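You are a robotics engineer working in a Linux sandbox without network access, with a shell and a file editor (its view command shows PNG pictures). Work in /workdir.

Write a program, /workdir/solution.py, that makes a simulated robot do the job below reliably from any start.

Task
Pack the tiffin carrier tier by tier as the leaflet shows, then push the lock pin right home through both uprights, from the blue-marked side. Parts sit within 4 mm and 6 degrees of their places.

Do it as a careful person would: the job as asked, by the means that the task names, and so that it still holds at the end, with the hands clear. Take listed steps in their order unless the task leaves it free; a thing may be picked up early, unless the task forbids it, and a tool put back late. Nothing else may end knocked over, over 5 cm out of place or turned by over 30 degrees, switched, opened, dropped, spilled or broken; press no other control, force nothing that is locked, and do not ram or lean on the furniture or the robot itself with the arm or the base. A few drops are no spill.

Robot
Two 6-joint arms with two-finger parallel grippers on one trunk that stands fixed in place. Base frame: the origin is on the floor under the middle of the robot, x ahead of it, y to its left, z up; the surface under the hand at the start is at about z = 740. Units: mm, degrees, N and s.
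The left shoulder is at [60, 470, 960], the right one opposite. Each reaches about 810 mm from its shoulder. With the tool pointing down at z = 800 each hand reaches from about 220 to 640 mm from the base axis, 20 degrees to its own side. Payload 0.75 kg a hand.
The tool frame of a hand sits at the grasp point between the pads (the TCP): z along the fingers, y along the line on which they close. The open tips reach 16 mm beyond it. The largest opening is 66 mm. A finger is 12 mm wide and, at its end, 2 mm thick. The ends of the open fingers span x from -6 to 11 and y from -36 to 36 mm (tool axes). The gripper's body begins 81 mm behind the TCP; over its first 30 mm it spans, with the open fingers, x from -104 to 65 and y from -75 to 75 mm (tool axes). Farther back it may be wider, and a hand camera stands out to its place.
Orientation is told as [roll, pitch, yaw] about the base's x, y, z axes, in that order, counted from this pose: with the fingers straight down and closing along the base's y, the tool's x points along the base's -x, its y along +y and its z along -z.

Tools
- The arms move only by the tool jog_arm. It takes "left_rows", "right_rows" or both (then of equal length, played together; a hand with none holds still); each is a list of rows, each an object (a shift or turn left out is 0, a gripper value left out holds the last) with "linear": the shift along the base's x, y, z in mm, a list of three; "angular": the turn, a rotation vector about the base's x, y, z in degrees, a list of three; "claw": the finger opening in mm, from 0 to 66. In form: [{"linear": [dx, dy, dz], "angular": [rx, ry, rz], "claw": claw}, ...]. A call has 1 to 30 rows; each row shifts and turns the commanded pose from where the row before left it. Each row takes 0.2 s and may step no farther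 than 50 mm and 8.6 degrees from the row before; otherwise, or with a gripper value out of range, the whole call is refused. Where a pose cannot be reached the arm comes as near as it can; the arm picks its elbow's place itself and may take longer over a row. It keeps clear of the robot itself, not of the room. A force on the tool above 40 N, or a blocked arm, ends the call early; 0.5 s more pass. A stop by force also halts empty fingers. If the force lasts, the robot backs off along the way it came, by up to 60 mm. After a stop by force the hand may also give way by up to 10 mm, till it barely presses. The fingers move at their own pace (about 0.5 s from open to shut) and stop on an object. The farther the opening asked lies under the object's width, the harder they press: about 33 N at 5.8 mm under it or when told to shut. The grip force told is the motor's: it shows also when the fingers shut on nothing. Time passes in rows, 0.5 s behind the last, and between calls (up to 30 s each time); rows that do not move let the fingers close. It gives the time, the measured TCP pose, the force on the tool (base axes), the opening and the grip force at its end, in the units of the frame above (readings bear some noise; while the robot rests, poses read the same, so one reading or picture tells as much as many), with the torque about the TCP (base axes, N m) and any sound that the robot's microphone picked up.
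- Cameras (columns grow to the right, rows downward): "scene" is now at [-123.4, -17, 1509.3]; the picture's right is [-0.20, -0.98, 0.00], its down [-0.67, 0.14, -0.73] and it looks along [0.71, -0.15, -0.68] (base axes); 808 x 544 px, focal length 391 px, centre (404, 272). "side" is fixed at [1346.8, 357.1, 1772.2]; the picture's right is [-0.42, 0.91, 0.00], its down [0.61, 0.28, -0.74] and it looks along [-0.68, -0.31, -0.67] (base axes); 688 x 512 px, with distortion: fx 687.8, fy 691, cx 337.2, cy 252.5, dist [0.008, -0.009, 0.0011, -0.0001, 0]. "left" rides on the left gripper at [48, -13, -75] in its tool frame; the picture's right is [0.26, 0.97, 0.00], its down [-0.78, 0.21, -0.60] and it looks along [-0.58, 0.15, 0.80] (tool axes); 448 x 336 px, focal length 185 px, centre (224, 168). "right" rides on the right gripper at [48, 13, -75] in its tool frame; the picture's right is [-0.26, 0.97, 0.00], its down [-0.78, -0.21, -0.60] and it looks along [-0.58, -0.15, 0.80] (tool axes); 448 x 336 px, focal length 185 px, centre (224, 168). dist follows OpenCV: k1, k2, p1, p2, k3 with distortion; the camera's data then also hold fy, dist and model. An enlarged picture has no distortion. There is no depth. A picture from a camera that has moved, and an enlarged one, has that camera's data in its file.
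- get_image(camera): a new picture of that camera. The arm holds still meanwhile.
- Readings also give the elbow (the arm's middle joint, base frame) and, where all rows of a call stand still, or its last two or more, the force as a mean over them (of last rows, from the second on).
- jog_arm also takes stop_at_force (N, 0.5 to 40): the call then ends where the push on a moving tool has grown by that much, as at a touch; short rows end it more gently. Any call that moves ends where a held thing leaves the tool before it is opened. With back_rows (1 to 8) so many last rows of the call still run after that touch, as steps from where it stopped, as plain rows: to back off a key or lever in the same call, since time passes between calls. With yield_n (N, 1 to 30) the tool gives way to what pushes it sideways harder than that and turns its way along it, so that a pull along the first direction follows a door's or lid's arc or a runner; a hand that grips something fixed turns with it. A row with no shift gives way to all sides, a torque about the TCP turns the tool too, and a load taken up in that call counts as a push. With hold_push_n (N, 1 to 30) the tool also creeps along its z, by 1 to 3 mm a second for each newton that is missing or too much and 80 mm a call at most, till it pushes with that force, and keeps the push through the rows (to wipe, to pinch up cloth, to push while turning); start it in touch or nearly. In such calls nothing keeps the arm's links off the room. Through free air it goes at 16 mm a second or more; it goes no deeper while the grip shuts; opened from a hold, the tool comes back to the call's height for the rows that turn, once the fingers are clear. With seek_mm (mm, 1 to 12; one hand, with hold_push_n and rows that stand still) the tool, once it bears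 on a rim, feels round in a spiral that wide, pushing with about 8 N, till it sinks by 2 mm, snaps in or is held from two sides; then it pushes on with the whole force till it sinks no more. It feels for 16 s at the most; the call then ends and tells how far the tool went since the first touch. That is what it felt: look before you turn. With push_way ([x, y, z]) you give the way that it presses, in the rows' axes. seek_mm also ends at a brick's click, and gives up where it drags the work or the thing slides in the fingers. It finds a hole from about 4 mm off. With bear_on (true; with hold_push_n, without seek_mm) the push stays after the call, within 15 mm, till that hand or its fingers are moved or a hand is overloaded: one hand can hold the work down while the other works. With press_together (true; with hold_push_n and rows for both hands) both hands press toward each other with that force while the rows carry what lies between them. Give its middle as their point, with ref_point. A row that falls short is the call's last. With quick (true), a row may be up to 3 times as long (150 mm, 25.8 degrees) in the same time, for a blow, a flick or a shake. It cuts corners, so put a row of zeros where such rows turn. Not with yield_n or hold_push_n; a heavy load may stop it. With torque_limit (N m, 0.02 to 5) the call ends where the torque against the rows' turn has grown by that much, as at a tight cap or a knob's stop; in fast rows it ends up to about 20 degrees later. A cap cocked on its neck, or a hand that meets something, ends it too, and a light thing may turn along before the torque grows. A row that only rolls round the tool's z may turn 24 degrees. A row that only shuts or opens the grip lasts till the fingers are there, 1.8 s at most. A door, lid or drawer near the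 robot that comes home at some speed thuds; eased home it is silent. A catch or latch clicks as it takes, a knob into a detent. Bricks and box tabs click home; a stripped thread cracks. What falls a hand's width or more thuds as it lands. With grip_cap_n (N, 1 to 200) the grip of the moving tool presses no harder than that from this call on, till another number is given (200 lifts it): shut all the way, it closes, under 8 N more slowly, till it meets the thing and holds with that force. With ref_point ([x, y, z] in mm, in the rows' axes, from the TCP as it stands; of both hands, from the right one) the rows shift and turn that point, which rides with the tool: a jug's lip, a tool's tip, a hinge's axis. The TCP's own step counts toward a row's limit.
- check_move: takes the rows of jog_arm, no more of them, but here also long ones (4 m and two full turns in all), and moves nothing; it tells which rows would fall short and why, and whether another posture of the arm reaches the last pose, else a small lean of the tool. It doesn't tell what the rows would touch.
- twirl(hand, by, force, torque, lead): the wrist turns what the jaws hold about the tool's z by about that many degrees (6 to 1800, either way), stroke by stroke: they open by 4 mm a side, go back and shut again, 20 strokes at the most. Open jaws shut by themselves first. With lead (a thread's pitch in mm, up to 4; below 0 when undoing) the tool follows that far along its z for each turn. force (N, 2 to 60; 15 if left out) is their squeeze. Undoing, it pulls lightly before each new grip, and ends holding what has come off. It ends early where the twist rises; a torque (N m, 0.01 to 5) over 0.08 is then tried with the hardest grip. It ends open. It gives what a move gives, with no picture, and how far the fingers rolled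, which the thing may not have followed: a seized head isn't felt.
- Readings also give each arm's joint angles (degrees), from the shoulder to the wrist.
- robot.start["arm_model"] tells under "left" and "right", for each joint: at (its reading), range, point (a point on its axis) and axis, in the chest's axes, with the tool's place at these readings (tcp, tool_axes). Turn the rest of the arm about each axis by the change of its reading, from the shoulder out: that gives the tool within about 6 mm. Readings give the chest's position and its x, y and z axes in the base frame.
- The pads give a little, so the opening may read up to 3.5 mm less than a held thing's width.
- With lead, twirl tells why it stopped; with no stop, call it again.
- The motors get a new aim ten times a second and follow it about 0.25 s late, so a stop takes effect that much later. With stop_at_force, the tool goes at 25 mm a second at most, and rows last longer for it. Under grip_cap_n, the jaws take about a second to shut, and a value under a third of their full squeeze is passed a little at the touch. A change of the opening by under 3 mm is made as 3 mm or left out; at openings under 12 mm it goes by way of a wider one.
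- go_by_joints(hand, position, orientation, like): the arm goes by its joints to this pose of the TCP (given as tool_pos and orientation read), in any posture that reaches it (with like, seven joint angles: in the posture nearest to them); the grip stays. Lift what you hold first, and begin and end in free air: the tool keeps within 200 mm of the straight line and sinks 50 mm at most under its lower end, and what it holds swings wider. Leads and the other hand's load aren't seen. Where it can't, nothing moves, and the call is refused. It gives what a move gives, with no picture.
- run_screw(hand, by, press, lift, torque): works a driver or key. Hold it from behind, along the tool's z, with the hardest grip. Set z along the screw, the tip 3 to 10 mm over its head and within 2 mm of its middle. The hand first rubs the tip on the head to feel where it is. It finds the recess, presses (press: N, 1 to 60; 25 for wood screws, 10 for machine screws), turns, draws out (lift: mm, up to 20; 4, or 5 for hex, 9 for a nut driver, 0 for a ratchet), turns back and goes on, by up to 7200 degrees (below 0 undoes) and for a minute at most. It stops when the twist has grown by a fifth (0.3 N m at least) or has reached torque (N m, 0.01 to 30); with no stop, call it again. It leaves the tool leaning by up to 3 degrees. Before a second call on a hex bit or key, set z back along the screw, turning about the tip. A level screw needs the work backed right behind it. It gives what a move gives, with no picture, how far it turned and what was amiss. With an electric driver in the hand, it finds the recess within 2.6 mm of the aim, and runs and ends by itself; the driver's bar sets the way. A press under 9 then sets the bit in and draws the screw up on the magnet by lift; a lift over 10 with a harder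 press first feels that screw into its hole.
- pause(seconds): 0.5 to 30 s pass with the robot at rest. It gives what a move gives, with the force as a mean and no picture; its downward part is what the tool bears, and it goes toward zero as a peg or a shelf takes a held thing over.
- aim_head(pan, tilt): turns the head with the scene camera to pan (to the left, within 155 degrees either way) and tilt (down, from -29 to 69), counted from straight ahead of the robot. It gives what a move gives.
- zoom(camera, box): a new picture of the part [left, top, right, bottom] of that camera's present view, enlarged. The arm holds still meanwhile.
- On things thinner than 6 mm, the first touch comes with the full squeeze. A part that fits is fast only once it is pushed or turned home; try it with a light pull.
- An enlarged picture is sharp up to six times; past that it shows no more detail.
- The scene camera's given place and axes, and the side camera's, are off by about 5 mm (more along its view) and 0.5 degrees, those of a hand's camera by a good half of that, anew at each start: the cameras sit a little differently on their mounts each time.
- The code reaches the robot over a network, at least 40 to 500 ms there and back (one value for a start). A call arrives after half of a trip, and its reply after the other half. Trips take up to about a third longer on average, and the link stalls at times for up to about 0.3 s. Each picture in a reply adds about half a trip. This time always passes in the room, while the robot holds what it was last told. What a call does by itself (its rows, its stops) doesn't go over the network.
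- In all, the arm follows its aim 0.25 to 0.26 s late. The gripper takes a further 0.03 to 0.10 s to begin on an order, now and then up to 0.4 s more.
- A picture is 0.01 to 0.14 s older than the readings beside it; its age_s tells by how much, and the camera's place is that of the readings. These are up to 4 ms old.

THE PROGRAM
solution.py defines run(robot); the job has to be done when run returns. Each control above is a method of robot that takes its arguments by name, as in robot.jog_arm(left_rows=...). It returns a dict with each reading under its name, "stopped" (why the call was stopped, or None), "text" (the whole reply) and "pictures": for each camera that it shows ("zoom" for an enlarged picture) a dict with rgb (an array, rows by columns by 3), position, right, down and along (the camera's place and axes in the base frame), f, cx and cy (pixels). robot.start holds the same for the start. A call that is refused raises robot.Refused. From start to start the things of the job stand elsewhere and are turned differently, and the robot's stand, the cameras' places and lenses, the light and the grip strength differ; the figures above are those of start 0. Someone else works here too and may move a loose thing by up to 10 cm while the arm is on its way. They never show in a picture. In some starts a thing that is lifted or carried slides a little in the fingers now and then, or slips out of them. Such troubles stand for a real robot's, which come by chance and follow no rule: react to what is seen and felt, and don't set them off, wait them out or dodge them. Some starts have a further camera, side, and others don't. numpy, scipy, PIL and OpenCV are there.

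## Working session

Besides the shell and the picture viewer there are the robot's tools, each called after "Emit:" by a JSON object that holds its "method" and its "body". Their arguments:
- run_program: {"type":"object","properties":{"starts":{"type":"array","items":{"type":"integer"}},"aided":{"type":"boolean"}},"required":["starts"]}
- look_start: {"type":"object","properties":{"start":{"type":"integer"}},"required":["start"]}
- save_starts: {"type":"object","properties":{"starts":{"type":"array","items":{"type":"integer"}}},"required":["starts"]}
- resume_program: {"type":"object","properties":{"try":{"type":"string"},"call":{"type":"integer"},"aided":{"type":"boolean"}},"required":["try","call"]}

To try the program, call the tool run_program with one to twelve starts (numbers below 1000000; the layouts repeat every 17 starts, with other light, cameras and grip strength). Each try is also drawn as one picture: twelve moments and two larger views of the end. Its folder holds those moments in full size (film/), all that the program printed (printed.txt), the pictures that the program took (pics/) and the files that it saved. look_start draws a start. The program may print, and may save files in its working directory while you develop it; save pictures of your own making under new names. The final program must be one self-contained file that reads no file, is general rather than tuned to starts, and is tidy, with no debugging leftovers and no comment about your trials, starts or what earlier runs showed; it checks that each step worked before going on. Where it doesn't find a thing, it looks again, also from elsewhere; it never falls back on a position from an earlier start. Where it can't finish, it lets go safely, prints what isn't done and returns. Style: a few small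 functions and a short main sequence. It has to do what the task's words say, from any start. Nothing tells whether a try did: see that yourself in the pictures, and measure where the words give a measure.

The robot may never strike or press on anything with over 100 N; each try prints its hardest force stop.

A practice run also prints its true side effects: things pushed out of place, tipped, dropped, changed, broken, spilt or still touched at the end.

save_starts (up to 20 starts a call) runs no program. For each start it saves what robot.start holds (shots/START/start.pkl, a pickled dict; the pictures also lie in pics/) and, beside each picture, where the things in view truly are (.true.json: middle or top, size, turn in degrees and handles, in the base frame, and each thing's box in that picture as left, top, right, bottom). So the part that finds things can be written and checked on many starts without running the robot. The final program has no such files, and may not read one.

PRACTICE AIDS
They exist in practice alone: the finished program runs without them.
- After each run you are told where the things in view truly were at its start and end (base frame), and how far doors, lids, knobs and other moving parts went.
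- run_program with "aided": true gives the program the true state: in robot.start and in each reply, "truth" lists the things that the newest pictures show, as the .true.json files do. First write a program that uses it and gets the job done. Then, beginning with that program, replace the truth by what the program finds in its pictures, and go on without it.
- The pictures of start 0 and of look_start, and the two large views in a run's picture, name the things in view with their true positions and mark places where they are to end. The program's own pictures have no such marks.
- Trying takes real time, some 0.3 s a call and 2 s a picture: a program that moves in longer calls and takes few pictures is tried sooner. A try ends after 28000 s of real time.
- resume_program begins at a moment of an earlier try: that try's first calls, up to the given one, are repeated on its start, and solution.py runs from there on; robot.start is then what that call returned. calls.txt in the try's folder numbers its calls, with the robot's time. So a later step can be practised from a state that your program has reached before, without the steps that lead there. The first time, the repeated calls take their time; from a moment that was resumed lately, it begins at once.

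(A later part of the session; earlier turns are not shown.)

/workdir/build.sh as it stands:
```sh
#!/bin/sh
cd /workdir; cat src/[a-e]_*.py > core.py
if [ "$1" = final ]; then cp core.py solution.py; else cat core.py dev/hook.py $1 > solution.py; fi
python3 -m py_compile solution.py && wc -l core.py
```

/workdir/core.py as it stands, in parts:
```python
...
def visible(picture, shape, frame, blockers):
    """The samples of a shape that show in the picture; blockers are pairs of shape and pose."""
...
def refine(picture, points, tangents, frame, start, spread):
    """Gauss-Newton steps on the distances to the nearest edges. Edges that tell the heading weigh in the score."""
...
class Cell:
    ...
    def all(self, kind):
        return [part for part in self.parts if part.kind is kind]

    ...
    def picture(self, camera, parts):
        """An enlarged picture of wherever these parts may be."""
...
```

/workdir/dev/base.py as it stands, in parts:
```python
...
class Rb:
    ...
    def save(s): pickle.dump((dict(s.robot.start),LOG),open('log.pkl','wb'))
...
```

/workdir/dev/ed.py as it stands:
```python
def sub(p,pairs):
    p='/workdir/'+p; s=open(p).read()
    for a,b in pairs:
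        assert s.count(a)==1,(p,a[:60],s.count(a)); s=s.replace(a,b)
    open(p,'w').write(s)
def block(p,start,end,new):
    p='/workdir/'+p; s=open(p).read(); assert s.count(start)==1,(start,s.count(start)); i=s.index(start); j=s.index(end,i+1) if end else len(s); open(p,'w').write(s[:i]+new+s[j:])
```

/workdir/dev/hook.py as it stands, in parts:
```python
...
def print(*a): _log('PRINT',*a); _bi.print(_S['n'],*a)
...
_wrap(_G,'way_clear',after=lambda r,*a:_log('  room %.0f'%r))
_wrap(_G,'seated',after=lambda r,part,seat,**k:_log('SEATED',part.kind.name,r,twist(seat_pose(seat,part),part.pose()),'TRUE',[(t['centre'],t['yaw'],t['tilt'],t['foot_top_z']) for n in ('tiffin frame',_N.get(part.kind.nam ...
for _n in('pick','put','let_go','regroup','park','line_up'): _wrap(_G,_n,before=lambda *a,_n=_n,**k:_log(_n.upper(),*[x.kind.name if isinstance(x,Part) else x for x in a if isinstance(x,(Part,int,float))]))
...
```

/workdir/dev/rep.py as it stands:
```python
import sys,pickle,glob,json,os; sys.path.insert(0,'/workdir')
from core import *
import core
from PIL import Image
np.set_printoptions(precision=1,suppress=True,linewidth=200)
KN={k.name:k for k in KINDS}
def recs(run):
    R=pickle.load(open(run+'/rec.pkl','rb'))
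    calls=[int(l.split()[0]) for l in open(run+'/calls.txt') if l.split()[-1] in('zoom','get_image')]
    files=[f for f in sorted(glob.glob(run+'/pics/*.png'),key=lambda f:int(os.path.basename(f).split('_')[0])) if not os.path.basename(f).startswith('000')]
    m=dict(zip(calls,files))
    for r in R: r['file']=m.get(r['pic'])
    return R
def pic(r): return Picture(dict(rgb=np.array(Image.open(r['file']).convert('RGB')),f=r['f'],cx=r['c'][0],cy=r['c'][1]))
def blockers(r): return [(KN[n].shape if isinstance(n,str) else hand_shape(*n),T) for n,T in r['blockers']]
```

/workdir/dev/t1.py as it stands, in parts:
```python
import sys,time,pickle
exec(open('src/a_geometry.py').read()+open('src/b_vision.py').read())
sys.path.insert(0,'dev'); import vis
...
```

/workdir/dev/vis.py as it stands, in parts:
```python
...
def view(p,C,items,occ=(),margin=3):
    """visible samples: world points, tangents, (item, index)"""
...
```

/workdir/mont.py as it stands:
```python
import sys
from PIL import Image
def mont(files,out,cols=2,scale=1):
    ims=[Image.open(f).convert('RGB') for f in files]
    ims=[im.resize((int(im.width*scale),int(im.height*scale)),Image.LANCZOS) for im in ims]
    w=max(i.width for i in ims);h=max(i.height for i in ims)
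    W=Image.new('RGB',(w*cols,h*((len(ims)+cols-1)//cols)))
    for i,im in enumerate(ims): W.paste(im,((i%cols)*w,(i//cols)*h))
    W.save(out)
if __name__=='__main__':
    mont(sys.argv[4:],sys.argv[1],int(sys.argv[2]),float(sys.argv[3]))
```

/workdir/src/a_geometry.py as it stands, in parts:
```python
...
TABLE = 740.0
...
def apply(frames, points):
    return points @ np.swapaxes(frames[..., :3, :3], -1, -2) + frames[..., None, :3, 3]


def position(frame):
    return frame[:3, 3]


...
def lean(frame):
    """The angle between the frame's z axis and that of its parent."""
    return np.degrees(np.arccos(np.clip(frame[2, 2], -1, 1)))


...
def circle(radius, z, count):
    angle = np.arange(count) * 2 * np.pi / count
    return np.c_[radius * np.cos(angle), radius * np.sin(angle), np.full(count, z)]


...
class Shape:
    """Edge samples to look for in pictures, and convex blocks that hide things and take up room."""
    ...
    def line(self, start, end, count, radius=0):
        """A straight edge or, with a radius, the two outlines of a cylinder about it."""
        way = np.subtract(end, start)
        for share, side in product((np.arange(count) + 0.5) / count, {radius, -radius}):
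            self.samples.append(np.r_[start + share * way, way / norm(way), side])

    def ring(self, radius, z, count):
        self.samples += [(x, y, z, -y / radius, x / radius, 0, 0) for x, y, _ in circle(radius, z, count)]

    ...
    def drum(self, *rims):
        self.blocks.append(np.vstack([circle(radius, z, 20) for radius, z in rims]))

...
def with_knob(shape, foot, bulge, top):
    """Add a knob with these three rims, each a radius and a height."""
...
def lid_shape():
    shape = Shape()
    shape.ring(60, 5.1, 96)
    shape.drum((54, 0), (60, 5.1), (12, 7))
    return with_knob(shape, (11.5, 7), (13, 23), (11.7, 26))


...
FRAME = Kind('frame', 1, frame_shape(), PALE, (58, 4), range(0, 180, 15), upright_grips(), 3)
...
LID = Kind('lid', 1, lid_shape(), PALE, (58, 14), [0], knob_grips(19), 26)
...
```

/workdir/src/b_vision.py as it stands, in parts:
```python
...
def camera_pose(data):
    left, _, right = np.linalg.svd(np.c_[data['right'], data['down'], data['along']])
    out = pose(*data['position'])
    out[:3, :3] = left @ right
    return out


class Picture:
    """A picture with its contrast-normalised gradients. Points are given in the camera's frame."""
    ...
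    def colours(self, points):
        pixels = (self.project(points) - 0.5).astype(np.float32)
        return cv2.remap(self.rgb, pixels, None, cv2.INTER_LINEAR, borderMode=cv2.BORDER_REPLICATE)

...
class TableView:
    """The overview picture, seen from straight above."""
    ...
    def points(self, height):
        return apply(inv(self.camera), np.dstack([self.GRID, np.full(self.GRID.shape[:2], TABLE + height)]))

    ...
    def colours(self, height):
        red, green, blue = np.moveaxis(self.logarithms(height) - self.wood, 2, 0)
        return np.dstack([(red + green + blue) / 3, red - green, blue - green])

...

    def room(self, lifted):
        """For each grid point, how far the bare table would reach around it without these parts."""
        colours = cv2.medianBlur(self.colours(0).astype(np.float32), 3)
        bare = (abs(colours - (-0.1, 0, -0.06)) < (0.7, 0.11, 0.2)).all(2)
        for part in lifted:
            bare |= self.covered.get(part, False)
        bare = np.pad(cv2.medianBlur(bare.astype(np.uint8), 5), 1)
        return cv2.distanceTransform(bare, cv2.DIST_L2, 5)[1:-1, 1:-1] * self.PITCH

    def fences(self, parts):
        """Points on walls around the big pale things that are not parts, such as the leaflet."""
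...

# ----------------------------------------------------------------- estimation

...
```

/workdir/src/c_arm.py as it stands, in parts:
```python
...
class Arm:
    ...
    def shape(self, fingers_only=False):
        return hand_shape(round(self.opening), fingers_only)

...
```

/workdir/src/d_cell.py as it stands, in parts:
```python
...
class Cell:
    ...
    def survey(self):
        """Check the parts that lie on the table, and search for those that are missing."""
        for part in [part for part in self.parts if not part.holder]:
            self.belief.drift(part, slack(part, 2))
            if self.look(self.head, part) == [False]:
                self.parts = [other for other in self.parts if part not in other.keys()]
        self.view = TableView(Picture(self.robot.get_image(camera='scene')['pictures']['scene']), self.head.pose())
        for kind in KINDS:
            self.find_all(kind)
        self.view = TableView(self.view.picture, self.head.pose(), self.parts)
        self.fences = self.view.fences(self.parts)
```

```bash
cd /workdir && python3 - <<'E'
import sys; sys.path.insert(0,'dev')
from ed import *
sub('src/a_geometry.py',[
("""    def ring(self, radius, z, count):
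        self.samples += [(x, y, z, -y / radius, x / radius, 0, 0) for x, y, _ in circle(radius, z, count)]""",
"""    def ring(self, radius, z, count, bead=0):
        \"\"\"A round edge or, with a bead, the outer outline of a tube of that radius along it.\"\"\"
        self.samples += [(x, y, z, -y / radius, x / radius, 0, bead) for x, y, _ in circle(radius, z, count)]"""),
("""    shape.ring(60, 5.1, 96)
    shape.drum((54, 0), (60, 5.1), (12, 7))""","""    shape.ring(58.8, 6, 96, bead=1.2)
    shape.drum((54, 0), (59.8, 5.1), (59.3, 6.8))"""),
])
E
./build.sh; cat > dev/scale.py <<'E'
from rep import *
from collections import defaultdict
import random
N={'frame':'tiffin frame','lid':'tiffin lid'}
C={'frame':(0,0,89.5),'lid':(0,0,13),'rice box':(0,3.1,17),'curry box':(0,3.1,17),'chutney pot':(0,0,17),'lock pin':(78,0,0)}
S=defaultdict(list); random.seed(0)
only=os.environ.get('K')
for run in sys.argv[1:]:
    R=[r for r in recs('/workdir/runs/'+run) if r['kind'] and r['ok'] and r['score']>.65 and r['cam'] is not None]
    G=defaultdict(list)
    for r in R: G[(r['kind'],'head' if r['tag'].startswith(('scene','find')) else 'hand')].append(r)
    for k,rs in G.items():
        if only and k[0] not in only.split(','): continue
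        for r in random.sample(rs,min(6,len(rs))):
            p=pic(r); s=KN[k[0]].shape; T=r['pose']; sp=np.diag([20,20,20,6,6,6 if len(KN[k[0]].headings)>1 else .1])**2.
            for _ in range(2):
                P=visible(p,s,T,blockers(r)+[(s,T)])
                if len(P[0])<40: break
                f=refine(p,*P,T,T,sp); T=f.pose
            else:
                ts=r['truth'].get(N.get(k[0],k[0]))
                if not ts: continue
                c=(r['cam']@T@np.r_[C.get(k[0],(0,0,24)),1])[:3]; t=min(ts,key=lambda t:norm(t['centre']-c)); e=c-t['centre']
                ray=c-position(r['cam']); d=norm(ray); ray/=d
                if norm(e)>30: continue
                up=(r['cam']@T)[:3,2]; fw=np.r_[ray[:2],0]/norm(ray[:2])
                S[k].append((e@ray,e[2],np.degrees(up@fw) if t['tilt']==0 else np.nan,f.score,d))
for k,v in sorted(S.items()):
    v=np.array(v); print('%-22s n=%3d along %5.1f sd %4.1f  z %5.1f sd %3.1f tilt away %5.2f sd %.2f score %.2f dist %.0f'%(' '.join(k),len(v),np.median(v[:,0]),v[:,0].std(),np.median(v[:,1]),v[:,1].std(),np.nanmedian(v[:,2]),np.nanstd(v[:,2]),v[:,3].mean(),v[:,4].mean()))
E
cd dev; python3 scale.py 017_start{4,5,8,9} 016_start{0,1} 2>&1 | grep -v -i warn
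```

```text
1352 core.py
  v=np.array(v); print('%-22s n=%3d along %5.1f sd %4.1f  z %5.1f sd %3.1f tilt away %5.2f sd %.2f score %.2f dist %.0f'%(' '.join(k),len(v),np.median(v[:,0]),v[:,0].std(),np.median(v[:,1]),v[:,1].std(),np.nanmedian(v[:,2]),np.nanstd(v[:,2]),v[:,3].mean(),v[:,4].mean()))
  var = nanvar(a, axis=axis, dtype=dtype, out=out, ddof=ddof,
chutney pot hand       n= 36 along   0.4 sd  2.2  z   0.3 sd 0.9 tilt away  0.18 sd 0.42 score 0.82 dist 129
chutney pot head       n= 36 along   1.7 sd  3.9  z  -2.7 sd 3.0 tilt away  0.01 sd 0.54 score 0.81 dist 881
frame hand             n= 36 along  -0.0 sd  4.7  z   0.1 sd 3.8 tilt away  0.05 sd 2.47 score 0.79 dist 175
frame head             n= 36 along  -1.1 sd  2.2  z   0.2 sd 0.9 tilt away  0.07 sd 0.25 score 0.80 dist 816
lid hand               n= 36 along  -3.5 sd  2.4  z   3.1 sd 0.8 tilt away  0.10 sd 0.21 score 0.87 dist 117
lid head               n= 36 along  -8.3 sd  2.0  z   6.2 sd 0.7 tilt away -0.12 sd 0.60 score 0.92 dist 790
lock pin hand          n= 12 along   2.6 sd  3.2  z   0.0 sd 0.6 tilt away   nan sd nan score 0.87 dist 176
lock pin head          n= 30 along   2.4 sd  4.5  z  -3.3 sd 3.0 tilt away   nan sd nan score 0.77 dist 873
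red tier hand          n= 17 along  -0.9 sd  2.5  z  -0.1 sd 1.1 tilt away  0.15 sd 0.54 score 0.81 dist 154
red tier head          n= 23 along  -1.0 sd  2.7  z  -0.6 sd 1.6 tilt away  0.39 sd 0.27 score 0.82 dist 800
rice box hand          n= 22 along  -1.6 sd  2.2  z   1.4 sd 1.1 tilt away -0.08 sd 1.00 score 0.84 dist 131
rice box head          n= 16 along  -8.4 sd  7.5  z   4.4 sd 5.3 tilt away -0.01 sd 1.53 score 0.82 dist 938
yellow tier hand       n= 36 along  -0.3 sd  2.4  z   0.1 sd 1.6 tilt away  0.21 sd 0.68 score 0.83 dist 161
yellow tier head       n= 36 along  -0.6 sd  2.3  z  -0.3 sd 1.0 tilt away  0.33 sd 0.10 score 0.85 dist 839
```

```bash
cd /workdir/dev && cat > lid2.py <<'E'
from rep import *
def free(r,s):
    p=pic(r); T=r['pose']; sp=np.diag([20,20,20,6,6,6 if r['kind']!='lid' else .1])**2.
    for _ in range(3):
        P=visible(p,s,T,blockers(r)+[(s,T)]); f=refine(p,*P,T,T,sp); T=f.pose
    return f
for run in sys.argv[1:]:
    R=[r for r in recs('/workdir/runs/'+run) if r['ok']]; n=0
    for r in R:
        if r['kind']!='lid' or r['tag'].startswith('find'): continue
        t=r['truth']['tiffin lid'][0]; tf=r['truth']['tiffin frame'][0]
        fr=[q for q in R if q['pic']==r['pic'] and q['kind']=='frame']
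        if t['tilt'] or t['foot_top_z'][0]!=873 or not fr: continue
        a=free(r,LID.shape)
        if a.count<140: continue
        b=free(fr[0],FRAME.shape); W=r['cam']
        top=apply(W@b.pose,np.array([[0,0,165.]]))[0]
        print(run,r['pic'],r['tag'],'n',b.count,'sc %.2f %.2f'%(a.score,b.score),'rel',position(W@a.pose)-top+(0,0,165-133)-np.r_[np.subtract(t['centre'],tf['centre'])[:2],0],'frame lean %.1f'%lean(W@b.pose)); n+=1
        if n>5: break
E
python3 lid2.py 017_start{4,5,8,9} 016_start{0,1}
```

```text
017_start4 583 left/lid n 85 sc 0.87 0.72 rel [-1.  -0.3  8.5] frame lean 2.8
017_start4 584 scene/lid n 209 sc 0.86 0.79 rel [-5.1 -0.2  8.2] frame lean 0.1
017_start4 642 left/lid n 91 sc 0.87 0.69 rel [-1.7 -0.7 10.8] frame lean 2.1
017_start4 643 scene/lid n 207 sc 0.86 0.78 rel [-5.3  0.2  8.2] frame lean 0.0
017_start4 695 left/lid n 85 sc 0.86 0.75 rel [-1.3  0.   8.4] frame lean 3.2
017_start4 696 scene/lid n 209 sc 0.86 0.78 rel [-5.5  0.1  8.1] frame lean 0.1
017_start5 578 left/lid n 141 sc 0.89 0.73 rel [-1.3  0.7  4.6] frame lean 0.4
017_start5 579 scene/lid n 237 sc 0.87 0.79 rel [-6.1  0.3  7.4] frame lean 0.0
017_start5 689 left/lid n 136 sc 0.89 0.73 rel [-0.4  1.1  3.9] frame lean 0.3
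017_start5 690 scene/lid n 242 sc 0.87 0.80 rel [-5.7  0.7  7.8] frame lean 0.0
017_start5 735 left/lid n 129 sc 0.89 0.75 rel [-0.7  0.9  4.7] frame lean 0.2
017_start5 736 scene/lid n 237 sc 0.87 0.80 rel [-5.6  0.7  7.6] frame lean 0.1
017_start8 563 left/lid n 164 sc 0.89 0.76 rel [-0.9  1.2  2.3] frame lean 0.1
017_start8 564 scene/lid n 165 sc 0.89 0.79 rel [-5.   0.5  6.1] frame lean 0.2
017_start8 614 right/lid n 60 sc 0.88 0.74 rel [-4.  -2.7  6.5] frame lean 0.5
017_start8 615 scene/lid n 201 sc 0.89 0.79 rel [-4.3 -0.2  6.9] frame lean 0.1
017_start8 663 right/lid n 64 sc 0.88 0.72 rel [-4.7 -2.4  4.9] frame lean 1.0
017_start8 664 scene/lid n 196 sc 0.89 0.81 rel [-4.8 -0.3  7. ] frame lean 0.1
017_start9 494 left/lid n 99 sc 0.90 0.71 rel [-2.4  0.5  8.2] frame lean 0.3
017_start9 495 scene/lid n 271 sc 0.88 0.78 rel [-3.8  1.3  6.4] frame lean 0.2
017_start9 544 right/lid n 101 sc 0.86 0.80 rel [ 1.1 -0.8  2.9] frame lean 1.2
017_start9 545 scene/lid n 269 sc 0.88 0.78 rel [-2.4  0.7  6.3] frame lean 0.3
017_start9 580 right/lid n 87 sc 0.88 0.81 rel [ 0.2 -0.1  2.2] frame lean 0.9
017_start9 581 scene/lid n 266 sc 0.88 0.80 rel [-3.1  1.   6.2] frame lean 0.2
016_start0 680 right/lid n 96 sc 0.86 0.80 rel [-0.6 -0.5  2.7] frame lean 0.7
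016_start0 681 scene/lid n 270 sc 0.87 0.78 rel [-6.5  1.1  7.8] frame lean 0.2
016_start1 581 left/lid n 116 sc 0.89 0.72 rel [-0.5  0.6  5.1] frame lean 0.5
016_start1 582 scene/lid n 236 sc 0.86 0.75 rel [-5.1  1.1  7.3] frame lean 0.0
```

```bash
cd /workdir/dev && cat > lid3.py <<'E'
from rep import *
def free(r,p,s,lid=True):
    T=r['pose']; sp=np.diag([20,20,20,6,6,.1] if lid else [20,20,20,.3,.3,6])**2.
    for _ in range(3):
        P=visible(p,s,T,blockers(r)+[(s,T)]); f=refine(p,*P,T,T,sp); T=f.pose
    return f
D=[]
for run in sys.argv[1:]:
    R=[r for r in recs('/workdir/runs/'+run) if r['ok']]; n=0
    for r in R:
        if r['kind']!='lid' or r['tag'].startswith('find'): continue
        t=r['truth']['tiffin lid'][0]; tf=r['truth']['tiffin frame'][0]
        fr=[q for q in R if q['pic']==r['pic'] and q['kind']=='frame']
        if t['tilt'] or t['foot_top_z'][0]!=873 or not fr: continue
        p=pic(r); a=free(r,p,LID.shape)
        if a.count<140: continue
        b=free(fr[0],p,FRAME.shape,False); W=r['cam']
        if b.count<95: continue
        top=apply(W@b.pose,np.array([[0,0,165.]]))[0]
        D.append((r,p,top-(0,0,32)+np.r_[np.subtract(t['centre'],tf['centre'])[:2],0])); n+=1
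        if n>3: break
def lid(R,bead,z,k):
    s=Shape(); s.ring(R-bead,z,96,bead=bead); s.drum((54,0),(R-.2,z-.5),(R-.5,z+.5))
    return with_knob(s,(11.5*k,7),(13*k,23),(11.7*k,26))
for a in((60,1.2,6,1),(60.7,1.2,6,1),(61,.5,6,1),(61,1,6,1),(61,1,6,1.02),(61,.5,6.5,1.02),(61.3,.3,6,1.02),(61,.8,5.5,1.02)):
    s=lid(*a); E={0:[],1:[]}
    for r,p,t in D:
        f=free(r,p,s); T=r['cam']@f.pose; E[r['tag'].startswith('scene')].append(np.r_[position(T)-t,lean(T),f.score*100])
    print(a,'hand',np.mean(E[0],0),'head',np.mean(E[1],0))
E
python3 lid3.py 017_start{4,5,8,9} 016_start{0,1}
```

```text
(60, 1.2, 6, 1) hand [-0.7  0.6  4.2  0.2 88.4] head [-5.   0.3  7.4  0.1 87.2]
(60.7, 1.2, 6, 1) hand [-0.3  0.2  2.3  0.2 85.8] head [ 0.3  0.3  0.2  0.3 85.5]
(61, 0.5, 6, 1) hand [-0.1  0.1  1.6  0.3 84.5] head [ 2.4  0.3 -2.6  0.2 84. ]
(61, 1, 6, 1) hand [-0.1  0.1  1.5  0.2 84.4] head [ 2.4  0.3 -2.6  0.3 83.8]
(61, 1, 6, 1.02) hand [-0.1  0.1  1.5  0.2 88.8] head [ 3.   0.3 -3.2  0.3 86.8]
(61, 0.5, 6.5, 1.02) hand [-0.1  0.1  1.3  0.3 88.3] head [ 2.5  0.3 -2.9  0.4 82.8]
(61.3, 0.3, 6, 1.02) hand [ 0.  -0.1  0.8  0.2 87.9] head [ 4.9  0.3 -5.8  0.3 86.4]
(61, 0.8, 5.5, 1.02) hand [-0.1  0.1  1.9  0.3 89. ] head [ 3.   0.3 -2.9  0.2 87.6]
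```

```bash
cd /workdir && python3 - <<'E'
import sys; sys.path.insert(0,'dev')
from ed import *
sub('src/a_geometry.py',[
("""    shape.ring(58.8, 6, 96, bead=1.2)
    shape.drum((54, 0), (59.8, 5.1), (59.3, 6.8))
    return with_knob(shape, (11.5, 7), (13, 23), (11.7, 26))""","""    shape.ring(60, 6, 96, bead=0.8)
    shape.drum((54, 0), (60.6, 5.3), (60.3, 6.6))
    return with_knob(shape, (11.7, 7), (13.2, 23), (11.9, 26))"""),
])
sub('src/b_vision.py',[
("""        bare = (abs(colours - (-0.1, 0, -0.06)) < (0.7, 0.11, 0.2)).all(2)""","""        bare = (abs(colours - (-0.1, 0.02, -0.12)) < (0.8, 0.22, 0.37)).all(2)"""),
])
E
./build.sh; cat > dev/room.py <<'E'
import sys; sys.path.insert(0,'/workdir/dev')
from rep import *
from mont import mont
out=[]
for run in sys.argv[1:]:
    if run.isdigit(): f='/workdir/shots/%s/pics/000_scene.png'%run
    else: f=sorted(glob.glob('/workdir/runs/'+run+'/pics/*_scene.png'))[2]
    d=json.load(open(f[:-4]+'.json')); d['rgb']=np.array(Image.open(f).convert('RGB'))
    v=TableView(Picture(d),camera_pose(d)); room=v.room([])
    im=v.picture.colours(v.points(0)).clip(0,255).astype(np.uint8).copy()
    im[room<=0]=im[room<=0]//2+np.array([0,0,100],np.uint8); im[(abs(room-70)<2)]=(255,0,0)
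    for p in v.fences([]): cv2.circle(im,(int((p[1]+690)/3),int((p[0]-190)/3)),1,(0,255,0),-1)
    im=np.ascontiguousarray(im[:220,30:-30][::-1,::-1]); cv2.putText(im,run[-9:],(3,14),0,.5,(255,255,255))
    o='/tmp/r%d.png'%len(out); Image.fromarray(im).save(o); out.append(o)
mont(out,'/tmp/a.png',4,1.15)
E
python3 dev/room.py 017_start{2,3,4,5,6,7,8,9} 016_start{0,1} 10 11 12 13 14 15 16 17 18 19
```

```text
1352 core.pyTraceback (most recent call last):
  File "/workdir/dev/room.py", line 8, in <module>
    d=json.load(open(f[:-4]+'.json')); d['rgb']=np.array(Image.open(f).convert('RGB'))
                ~~~~^^^^^^^^^^^^^^^^
FileNotFoundError: [Errno 2] No such file or directory: '/workdir/shots/17/pics/000_scene.json'
```

```bash
cd /workdir && ls shots | tr '\n' ' '; python3 dev/room.py 017_start{2,3,4,5,6,7,8,9} 016_start{0,1} 10 11 12 13 14 15 16 2 6 9
```

```text
0 1 10 11 12 13 14 15 16 2 3 4 5 6 7 8 9 
```

View /tmp/a.png

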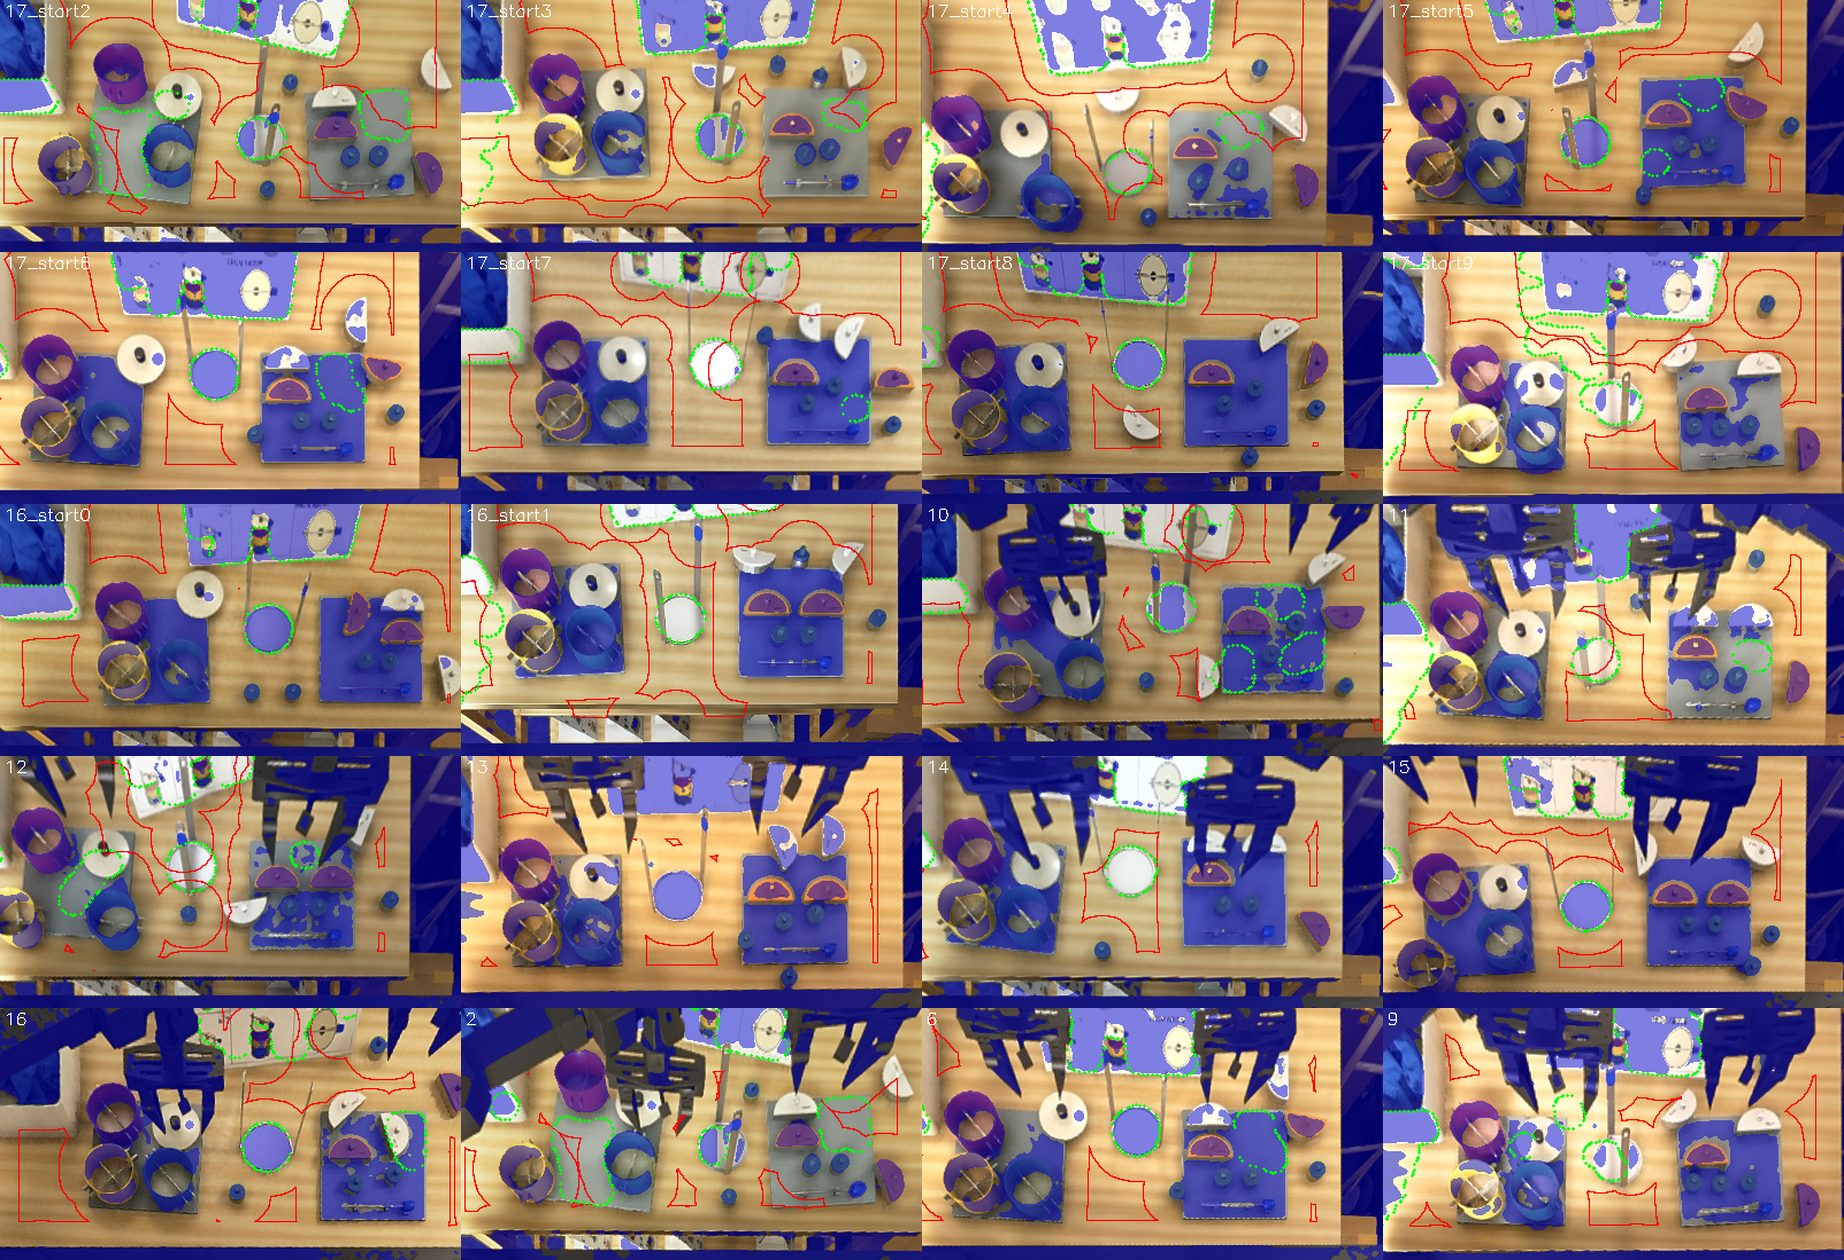

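```bash
cd /workdir && cat > dev/col2.py <<'E'
import sys; sys.path.insert(0,'/workdir/dev')
from rep import *
from mont import mont
out=[]
for run in sys.argv[1:]:
    s=int(run.split('start')[-1])
    if run.isdigit(): f='/workdir/shots/%s/pics/000_scene.png'%run
    else: f=sorted(glob.glob('/workdir/runs/'+run+'/pics/*_scene.png'))[2]
    th={}
    for g in sorted(glob.glob('/workdir/shots/%d/pics/*.true.json'%(s%17))):
        d=json.load(open(g)); d=d if isinstance(d,list) else d.get('things',d)
        for t in d: th[(t['name'],tuple(t['centre']))]=t
    d=json.load(open(f[:-4]+'.json')); d['rgb']=np.array(Image.open(f).convert('RGB'))
    v=TableView(Picture(d),camera_pose(d)); C=cv2.medianBlur(v.colours(0).astype(np.float32),3); G=v.GRID
    board=np.zeros(G.shape[:2],bool); near=board.copy(); part=board.copy(); leaf=board.copy()
    for t in th.values():
        a=np.radians(t['yaw']); L=(G-t['centre'][:2])@np.array([[np.cos(a),-np.sin(a)],[np.sin(a),np.cos(a)]]); h=np.array(t['size'][:2])/2
        if 'board' in t['name']: board|=(abs(L)<h-20).all(2); near|=(abs(L)<h+25).all(2)
        elif 'leaflet' in t['name']: leaf|=(abs(G-t['centre'][:2]-(110,0))<(50,120)).all(2); near|=G[...,0]>t['centre'][0]-100
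        else:
            for k in(0,.3,.6,1): part|=norm(G-t['centre'][:2]-k*(np.array(t['centre'][:2])-(-123,-17))*t['size'][2]/700,axis=2)<(h.max() if 'frame' not in t['name'] else 70)+18
    wood=~near&~part&(G[...,0]>300)&(abs(G[...,1])<450); board&=~part
    im=np.full((240,300,3),255,np.uint8); P=lambda c:(int(190+c[0]*150),int(160-(c[2]-c[1])*150))
    cv2.line(im,(190,0),(190,240),(200,)*3); cv2.line(im,(0,160),(300,160),(200,)*3)
    for y in(.2,.4,.6): cv2.line(im,(0,int(160-y*150)),(300,int(160-y*150)),(230,)*3)
    for m,col in((wood,(200,120,0)),(board,(0,0,255)),(leaf,(0,160,0))):
        for c in C[m][::3]: cv2.circle(im,P(c),0,col,-1)
    cv2.putText(im,run,(3,14),0,.5,(0,0,0)); cv2.rectangle(im,(0,0),(299,239),(0,0,0)); o='/tmp/r%d.png'%len(out); Image.fromarray(im).save(o); out.append(o)
mont(out,'/tmp/a.png',5,1)
E
python3 dev/col2.py 017_start{2,3,4,5,6,7,8,9} 016_start{0,1} 10 11 12 13 15
```

```text
(no output)
```

View /tmp/a.png

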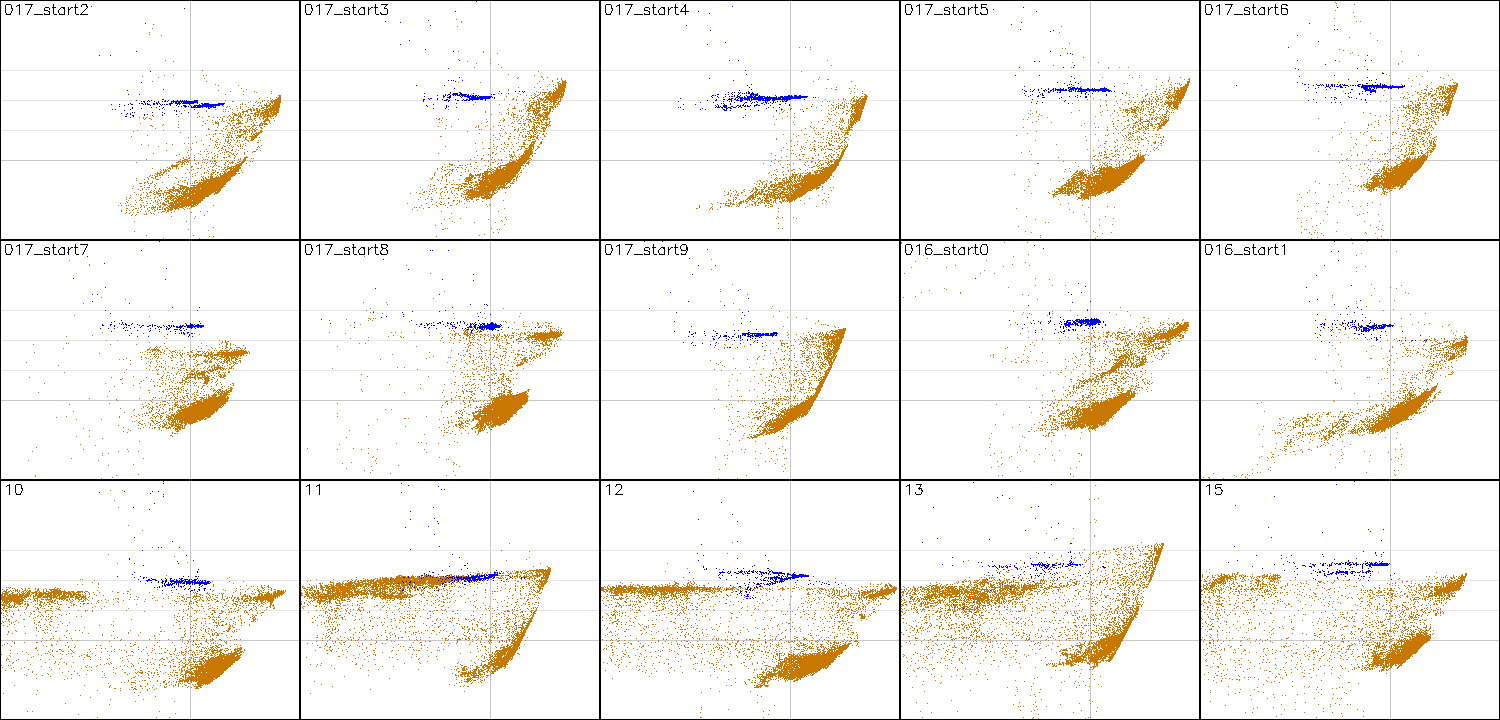

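```bash
cd /workdir && python3 - <<'E'
import sys; sys.path.insert(0,'dev')
from ed import *
block('src/b_vision.py',"    def room(self, lifted):","# ----------------------------------------------------------------- estimation",'''    def tones(self):
        """Brightness, red over green and blue over red on the table's plane."""
        light, red, blue = np.moveaxis(cv2.medianBlur(self.colours(0).astype(np.float32), 3), 2, 0)
        return light, red, blue - red

    def room(self, lifted):
        """For each grid point, how far the bare table would reach around it without these parts."""
        light, red, cool = self.tones()
        bare = (light > -0.8) & (abs(red) < 0.25) & (cool > -0.55) & (cool < 0.22 + 0.4 * np.maximum(light, 0))
        bare &= cv2.morphologyEx(light, cv2.MORPH_GRADIENT, np.ones((3, 3))) < 0.3
        for part in lifted:
            bare |= self.covered.get(part, False)
        bare = np.pad(cv2.medianBlur(bare.astype(np.uint8), 3), 1)
        return cv2.distanceTransform(bare, cv2.DIST_L2, 5)[1:-1, 1:-1] * self.PITCH

    def fences(self):
        """Points on a wall along the foot of the tall white things at the back, such as the leaflet."""
        light, _, cool = self.tones()
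        white = (light > 0.1) & (cool > 0.27)
        for mask in self.covered.values():
            white &= ~mask
        white = white.astype(np.uint8)
        for operation, size in ((cv2.MORPH_CLOSE, (15, 3)), (cv2.MORPH_OPEN, (15, 15))):
            white = cv2.morphologyEx(white, operation, np.ones(size[::-1]))
        labels = cv2.connectedComponents(white)[1]
        tall = (np.isin(labels, labels[-30:]) & (labels > 0)).astype(np.uint8)
        foot = self.GRID[tall > cv2.erode(tall, np.ones((3, 3)))][::4]
        return np.array([(*place, TABLE + z) for place in foot for z in range(20, 261, 30)]).reshape(-1, 3)


''')
sub('dev/room.py',[("v.fences([])","v.fences()")])
sub('src/d_cell.py',[("self.view.fences(self.parts)","self.view.fences()")])
E
cat dev/ed.py; ./build.sh;  python3 dev/room.py 017_start{2,3,4,5,6,7,8,9} 016_start{0,1} 10 11 12 13 14 15 16 2 6 9
```

```text
def sub(p,pairs):
    p='/workdir/'+p; s=open(p).read()
    for a,b in pairs:
        assert s.count(a)==1,(p,a[:60],s.count(a)); s=s.replace(a,b)
    open(p,'w').write(s)
def block(p,start,end,new):
    p='/workdir/'+p; s=open(p).read(); assert s.count(start)==1,(start,s.count(start)); i=s.index(start); j=s.index(end,i+1) if end else len(s); open(p,'w').write(s[:i]+new+s[j:])
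1362 core.py
```

View /tmp/a.png

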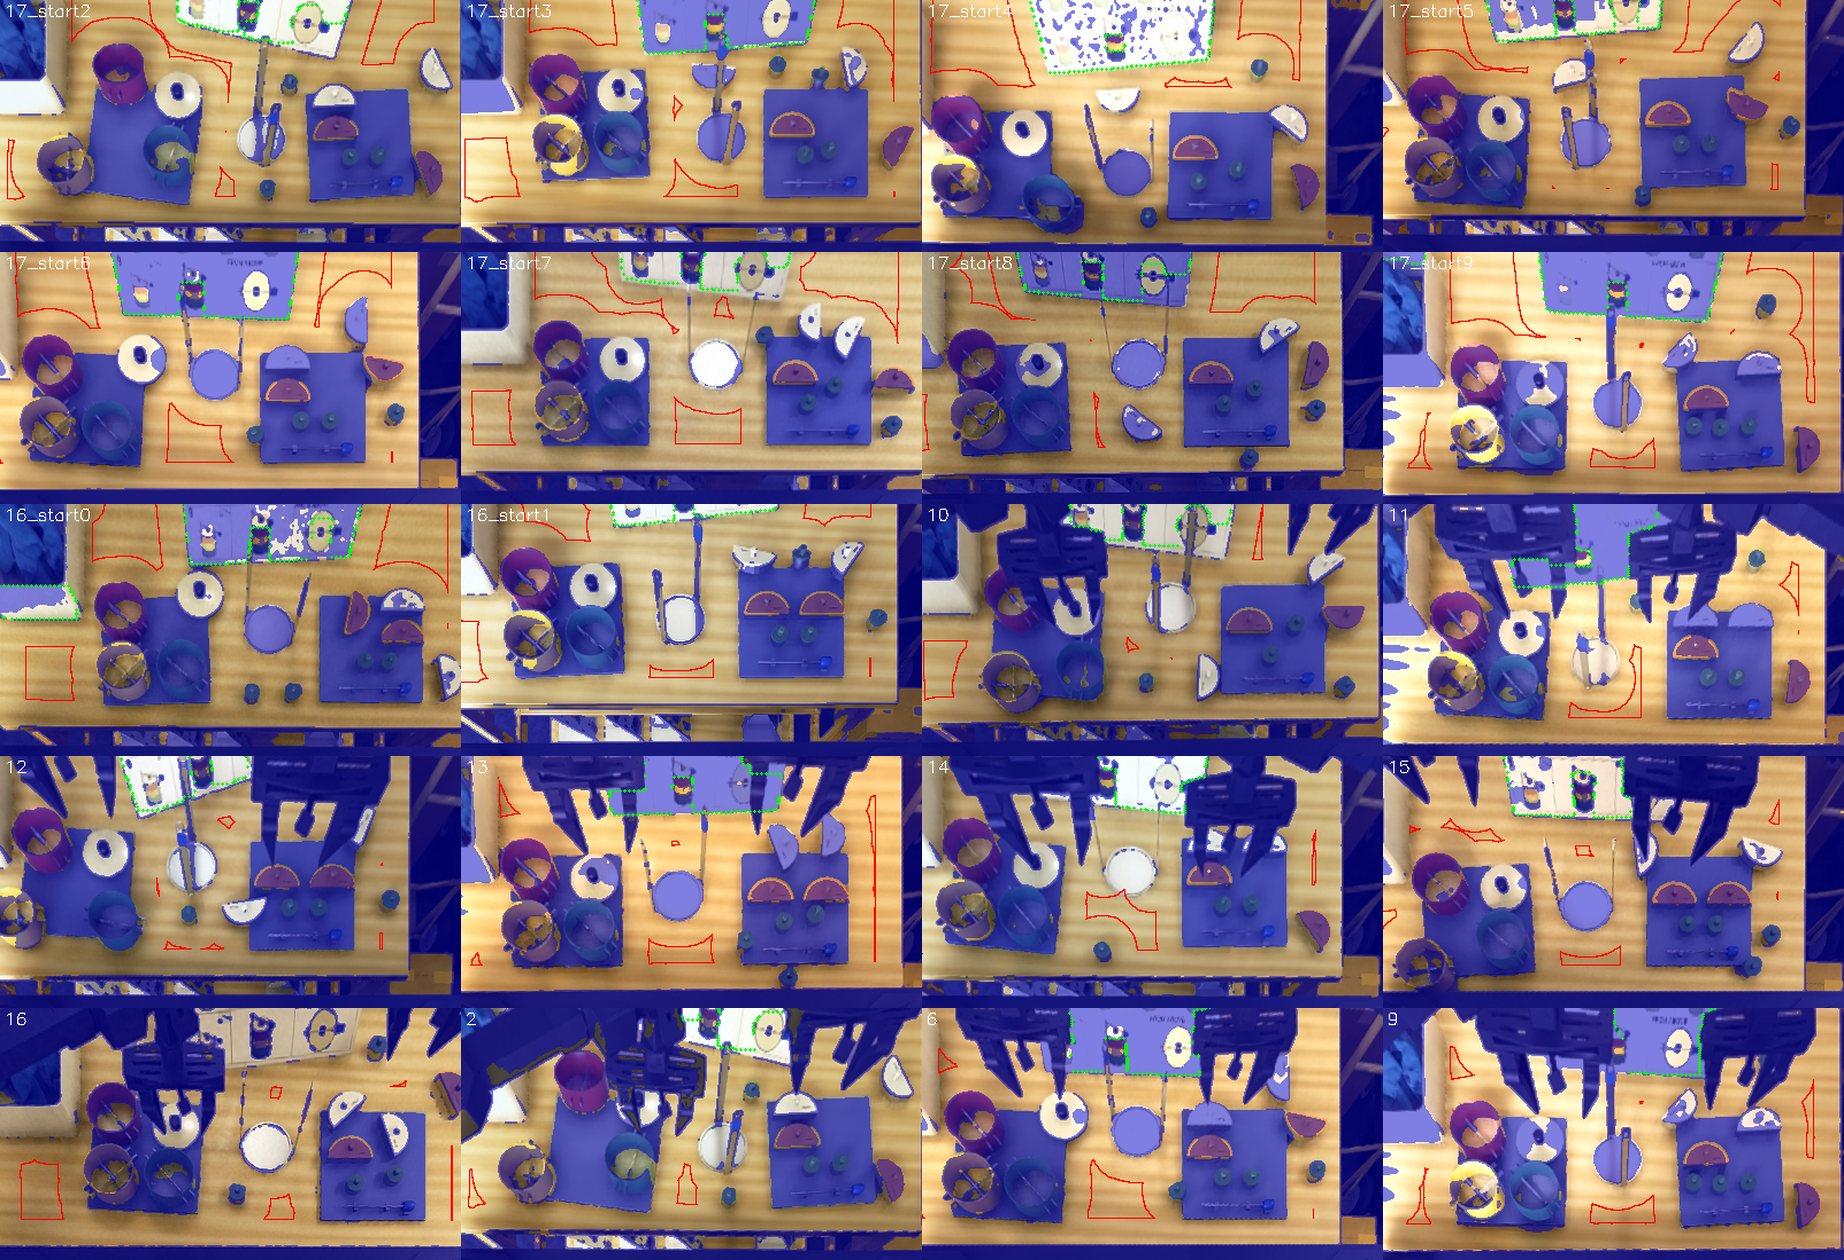

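```bash
cd /workdir && python3 - <<'E'
import json,numpy as np
from PIL import Image,ImageDraw
import sys; sys.path.insert(0,'dev')
from rep import *
out=[]
for f in('shots/0/pics/000_side',):
    d=json.load(open(f+'.json')); im=Image.open(f+'.png').convert('RGB').resize((1376,1024),Image.LANCZOS); D=ImageDraw.Draw(im); C=inv(camera_pose(d))
    for z,col in((800,'red'),(850,'yellow'),(900,'cyan')):
        x=-123+(1509-z)/np.tan(np.radians(64.3))
        P=apply(C,np.array([[x,-500,z],[x,500,z]])); u=(P[:,:2]/P[:,2:]*d['f']+(d['cx'],d['cy']))*2; D.line(u.ravel().tolist(),fill=col)
    im.crop((200,0,1300,700)).save('/tmp/a.png')
E
grep -h "find .* True" runs/01[67]_*/log.txt | sed -E 's/.*find ([a-z ]+) \[.*True sc ([0-9.]+).* n ([0-9]+).*/\2 \3 \1/' | sort -n | head -12; echo; grep -h "find .* False" runs/01[67]_*/log.txt | sed -E 's/.*find ([a-z ]+) \[.*False sc ([0-9.]+).* n ([0-9]+).*/\2 \3 \1/' | sort -rn | head -8
```

```text
0.56 128 chutney pot
0.61 142 rice box
0.61 158 rice box
0.64 152 rice box
0.64 333 yellow tier
0.64 341 yellow tier
0.65 128 chutney pot
0.65 156 curry box
0.66 125 chutney pot
0.66 125 chutney pot
0.66 129 rice box
0.66 138 lock pin

0.54 166 rice box
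0.52 153 rice box
0.52 152 rice box
0.51 150 rice box
0.46 155 rice box
0.46 155 rice box
0.45 163 rice box
0.44 150 rice box
```

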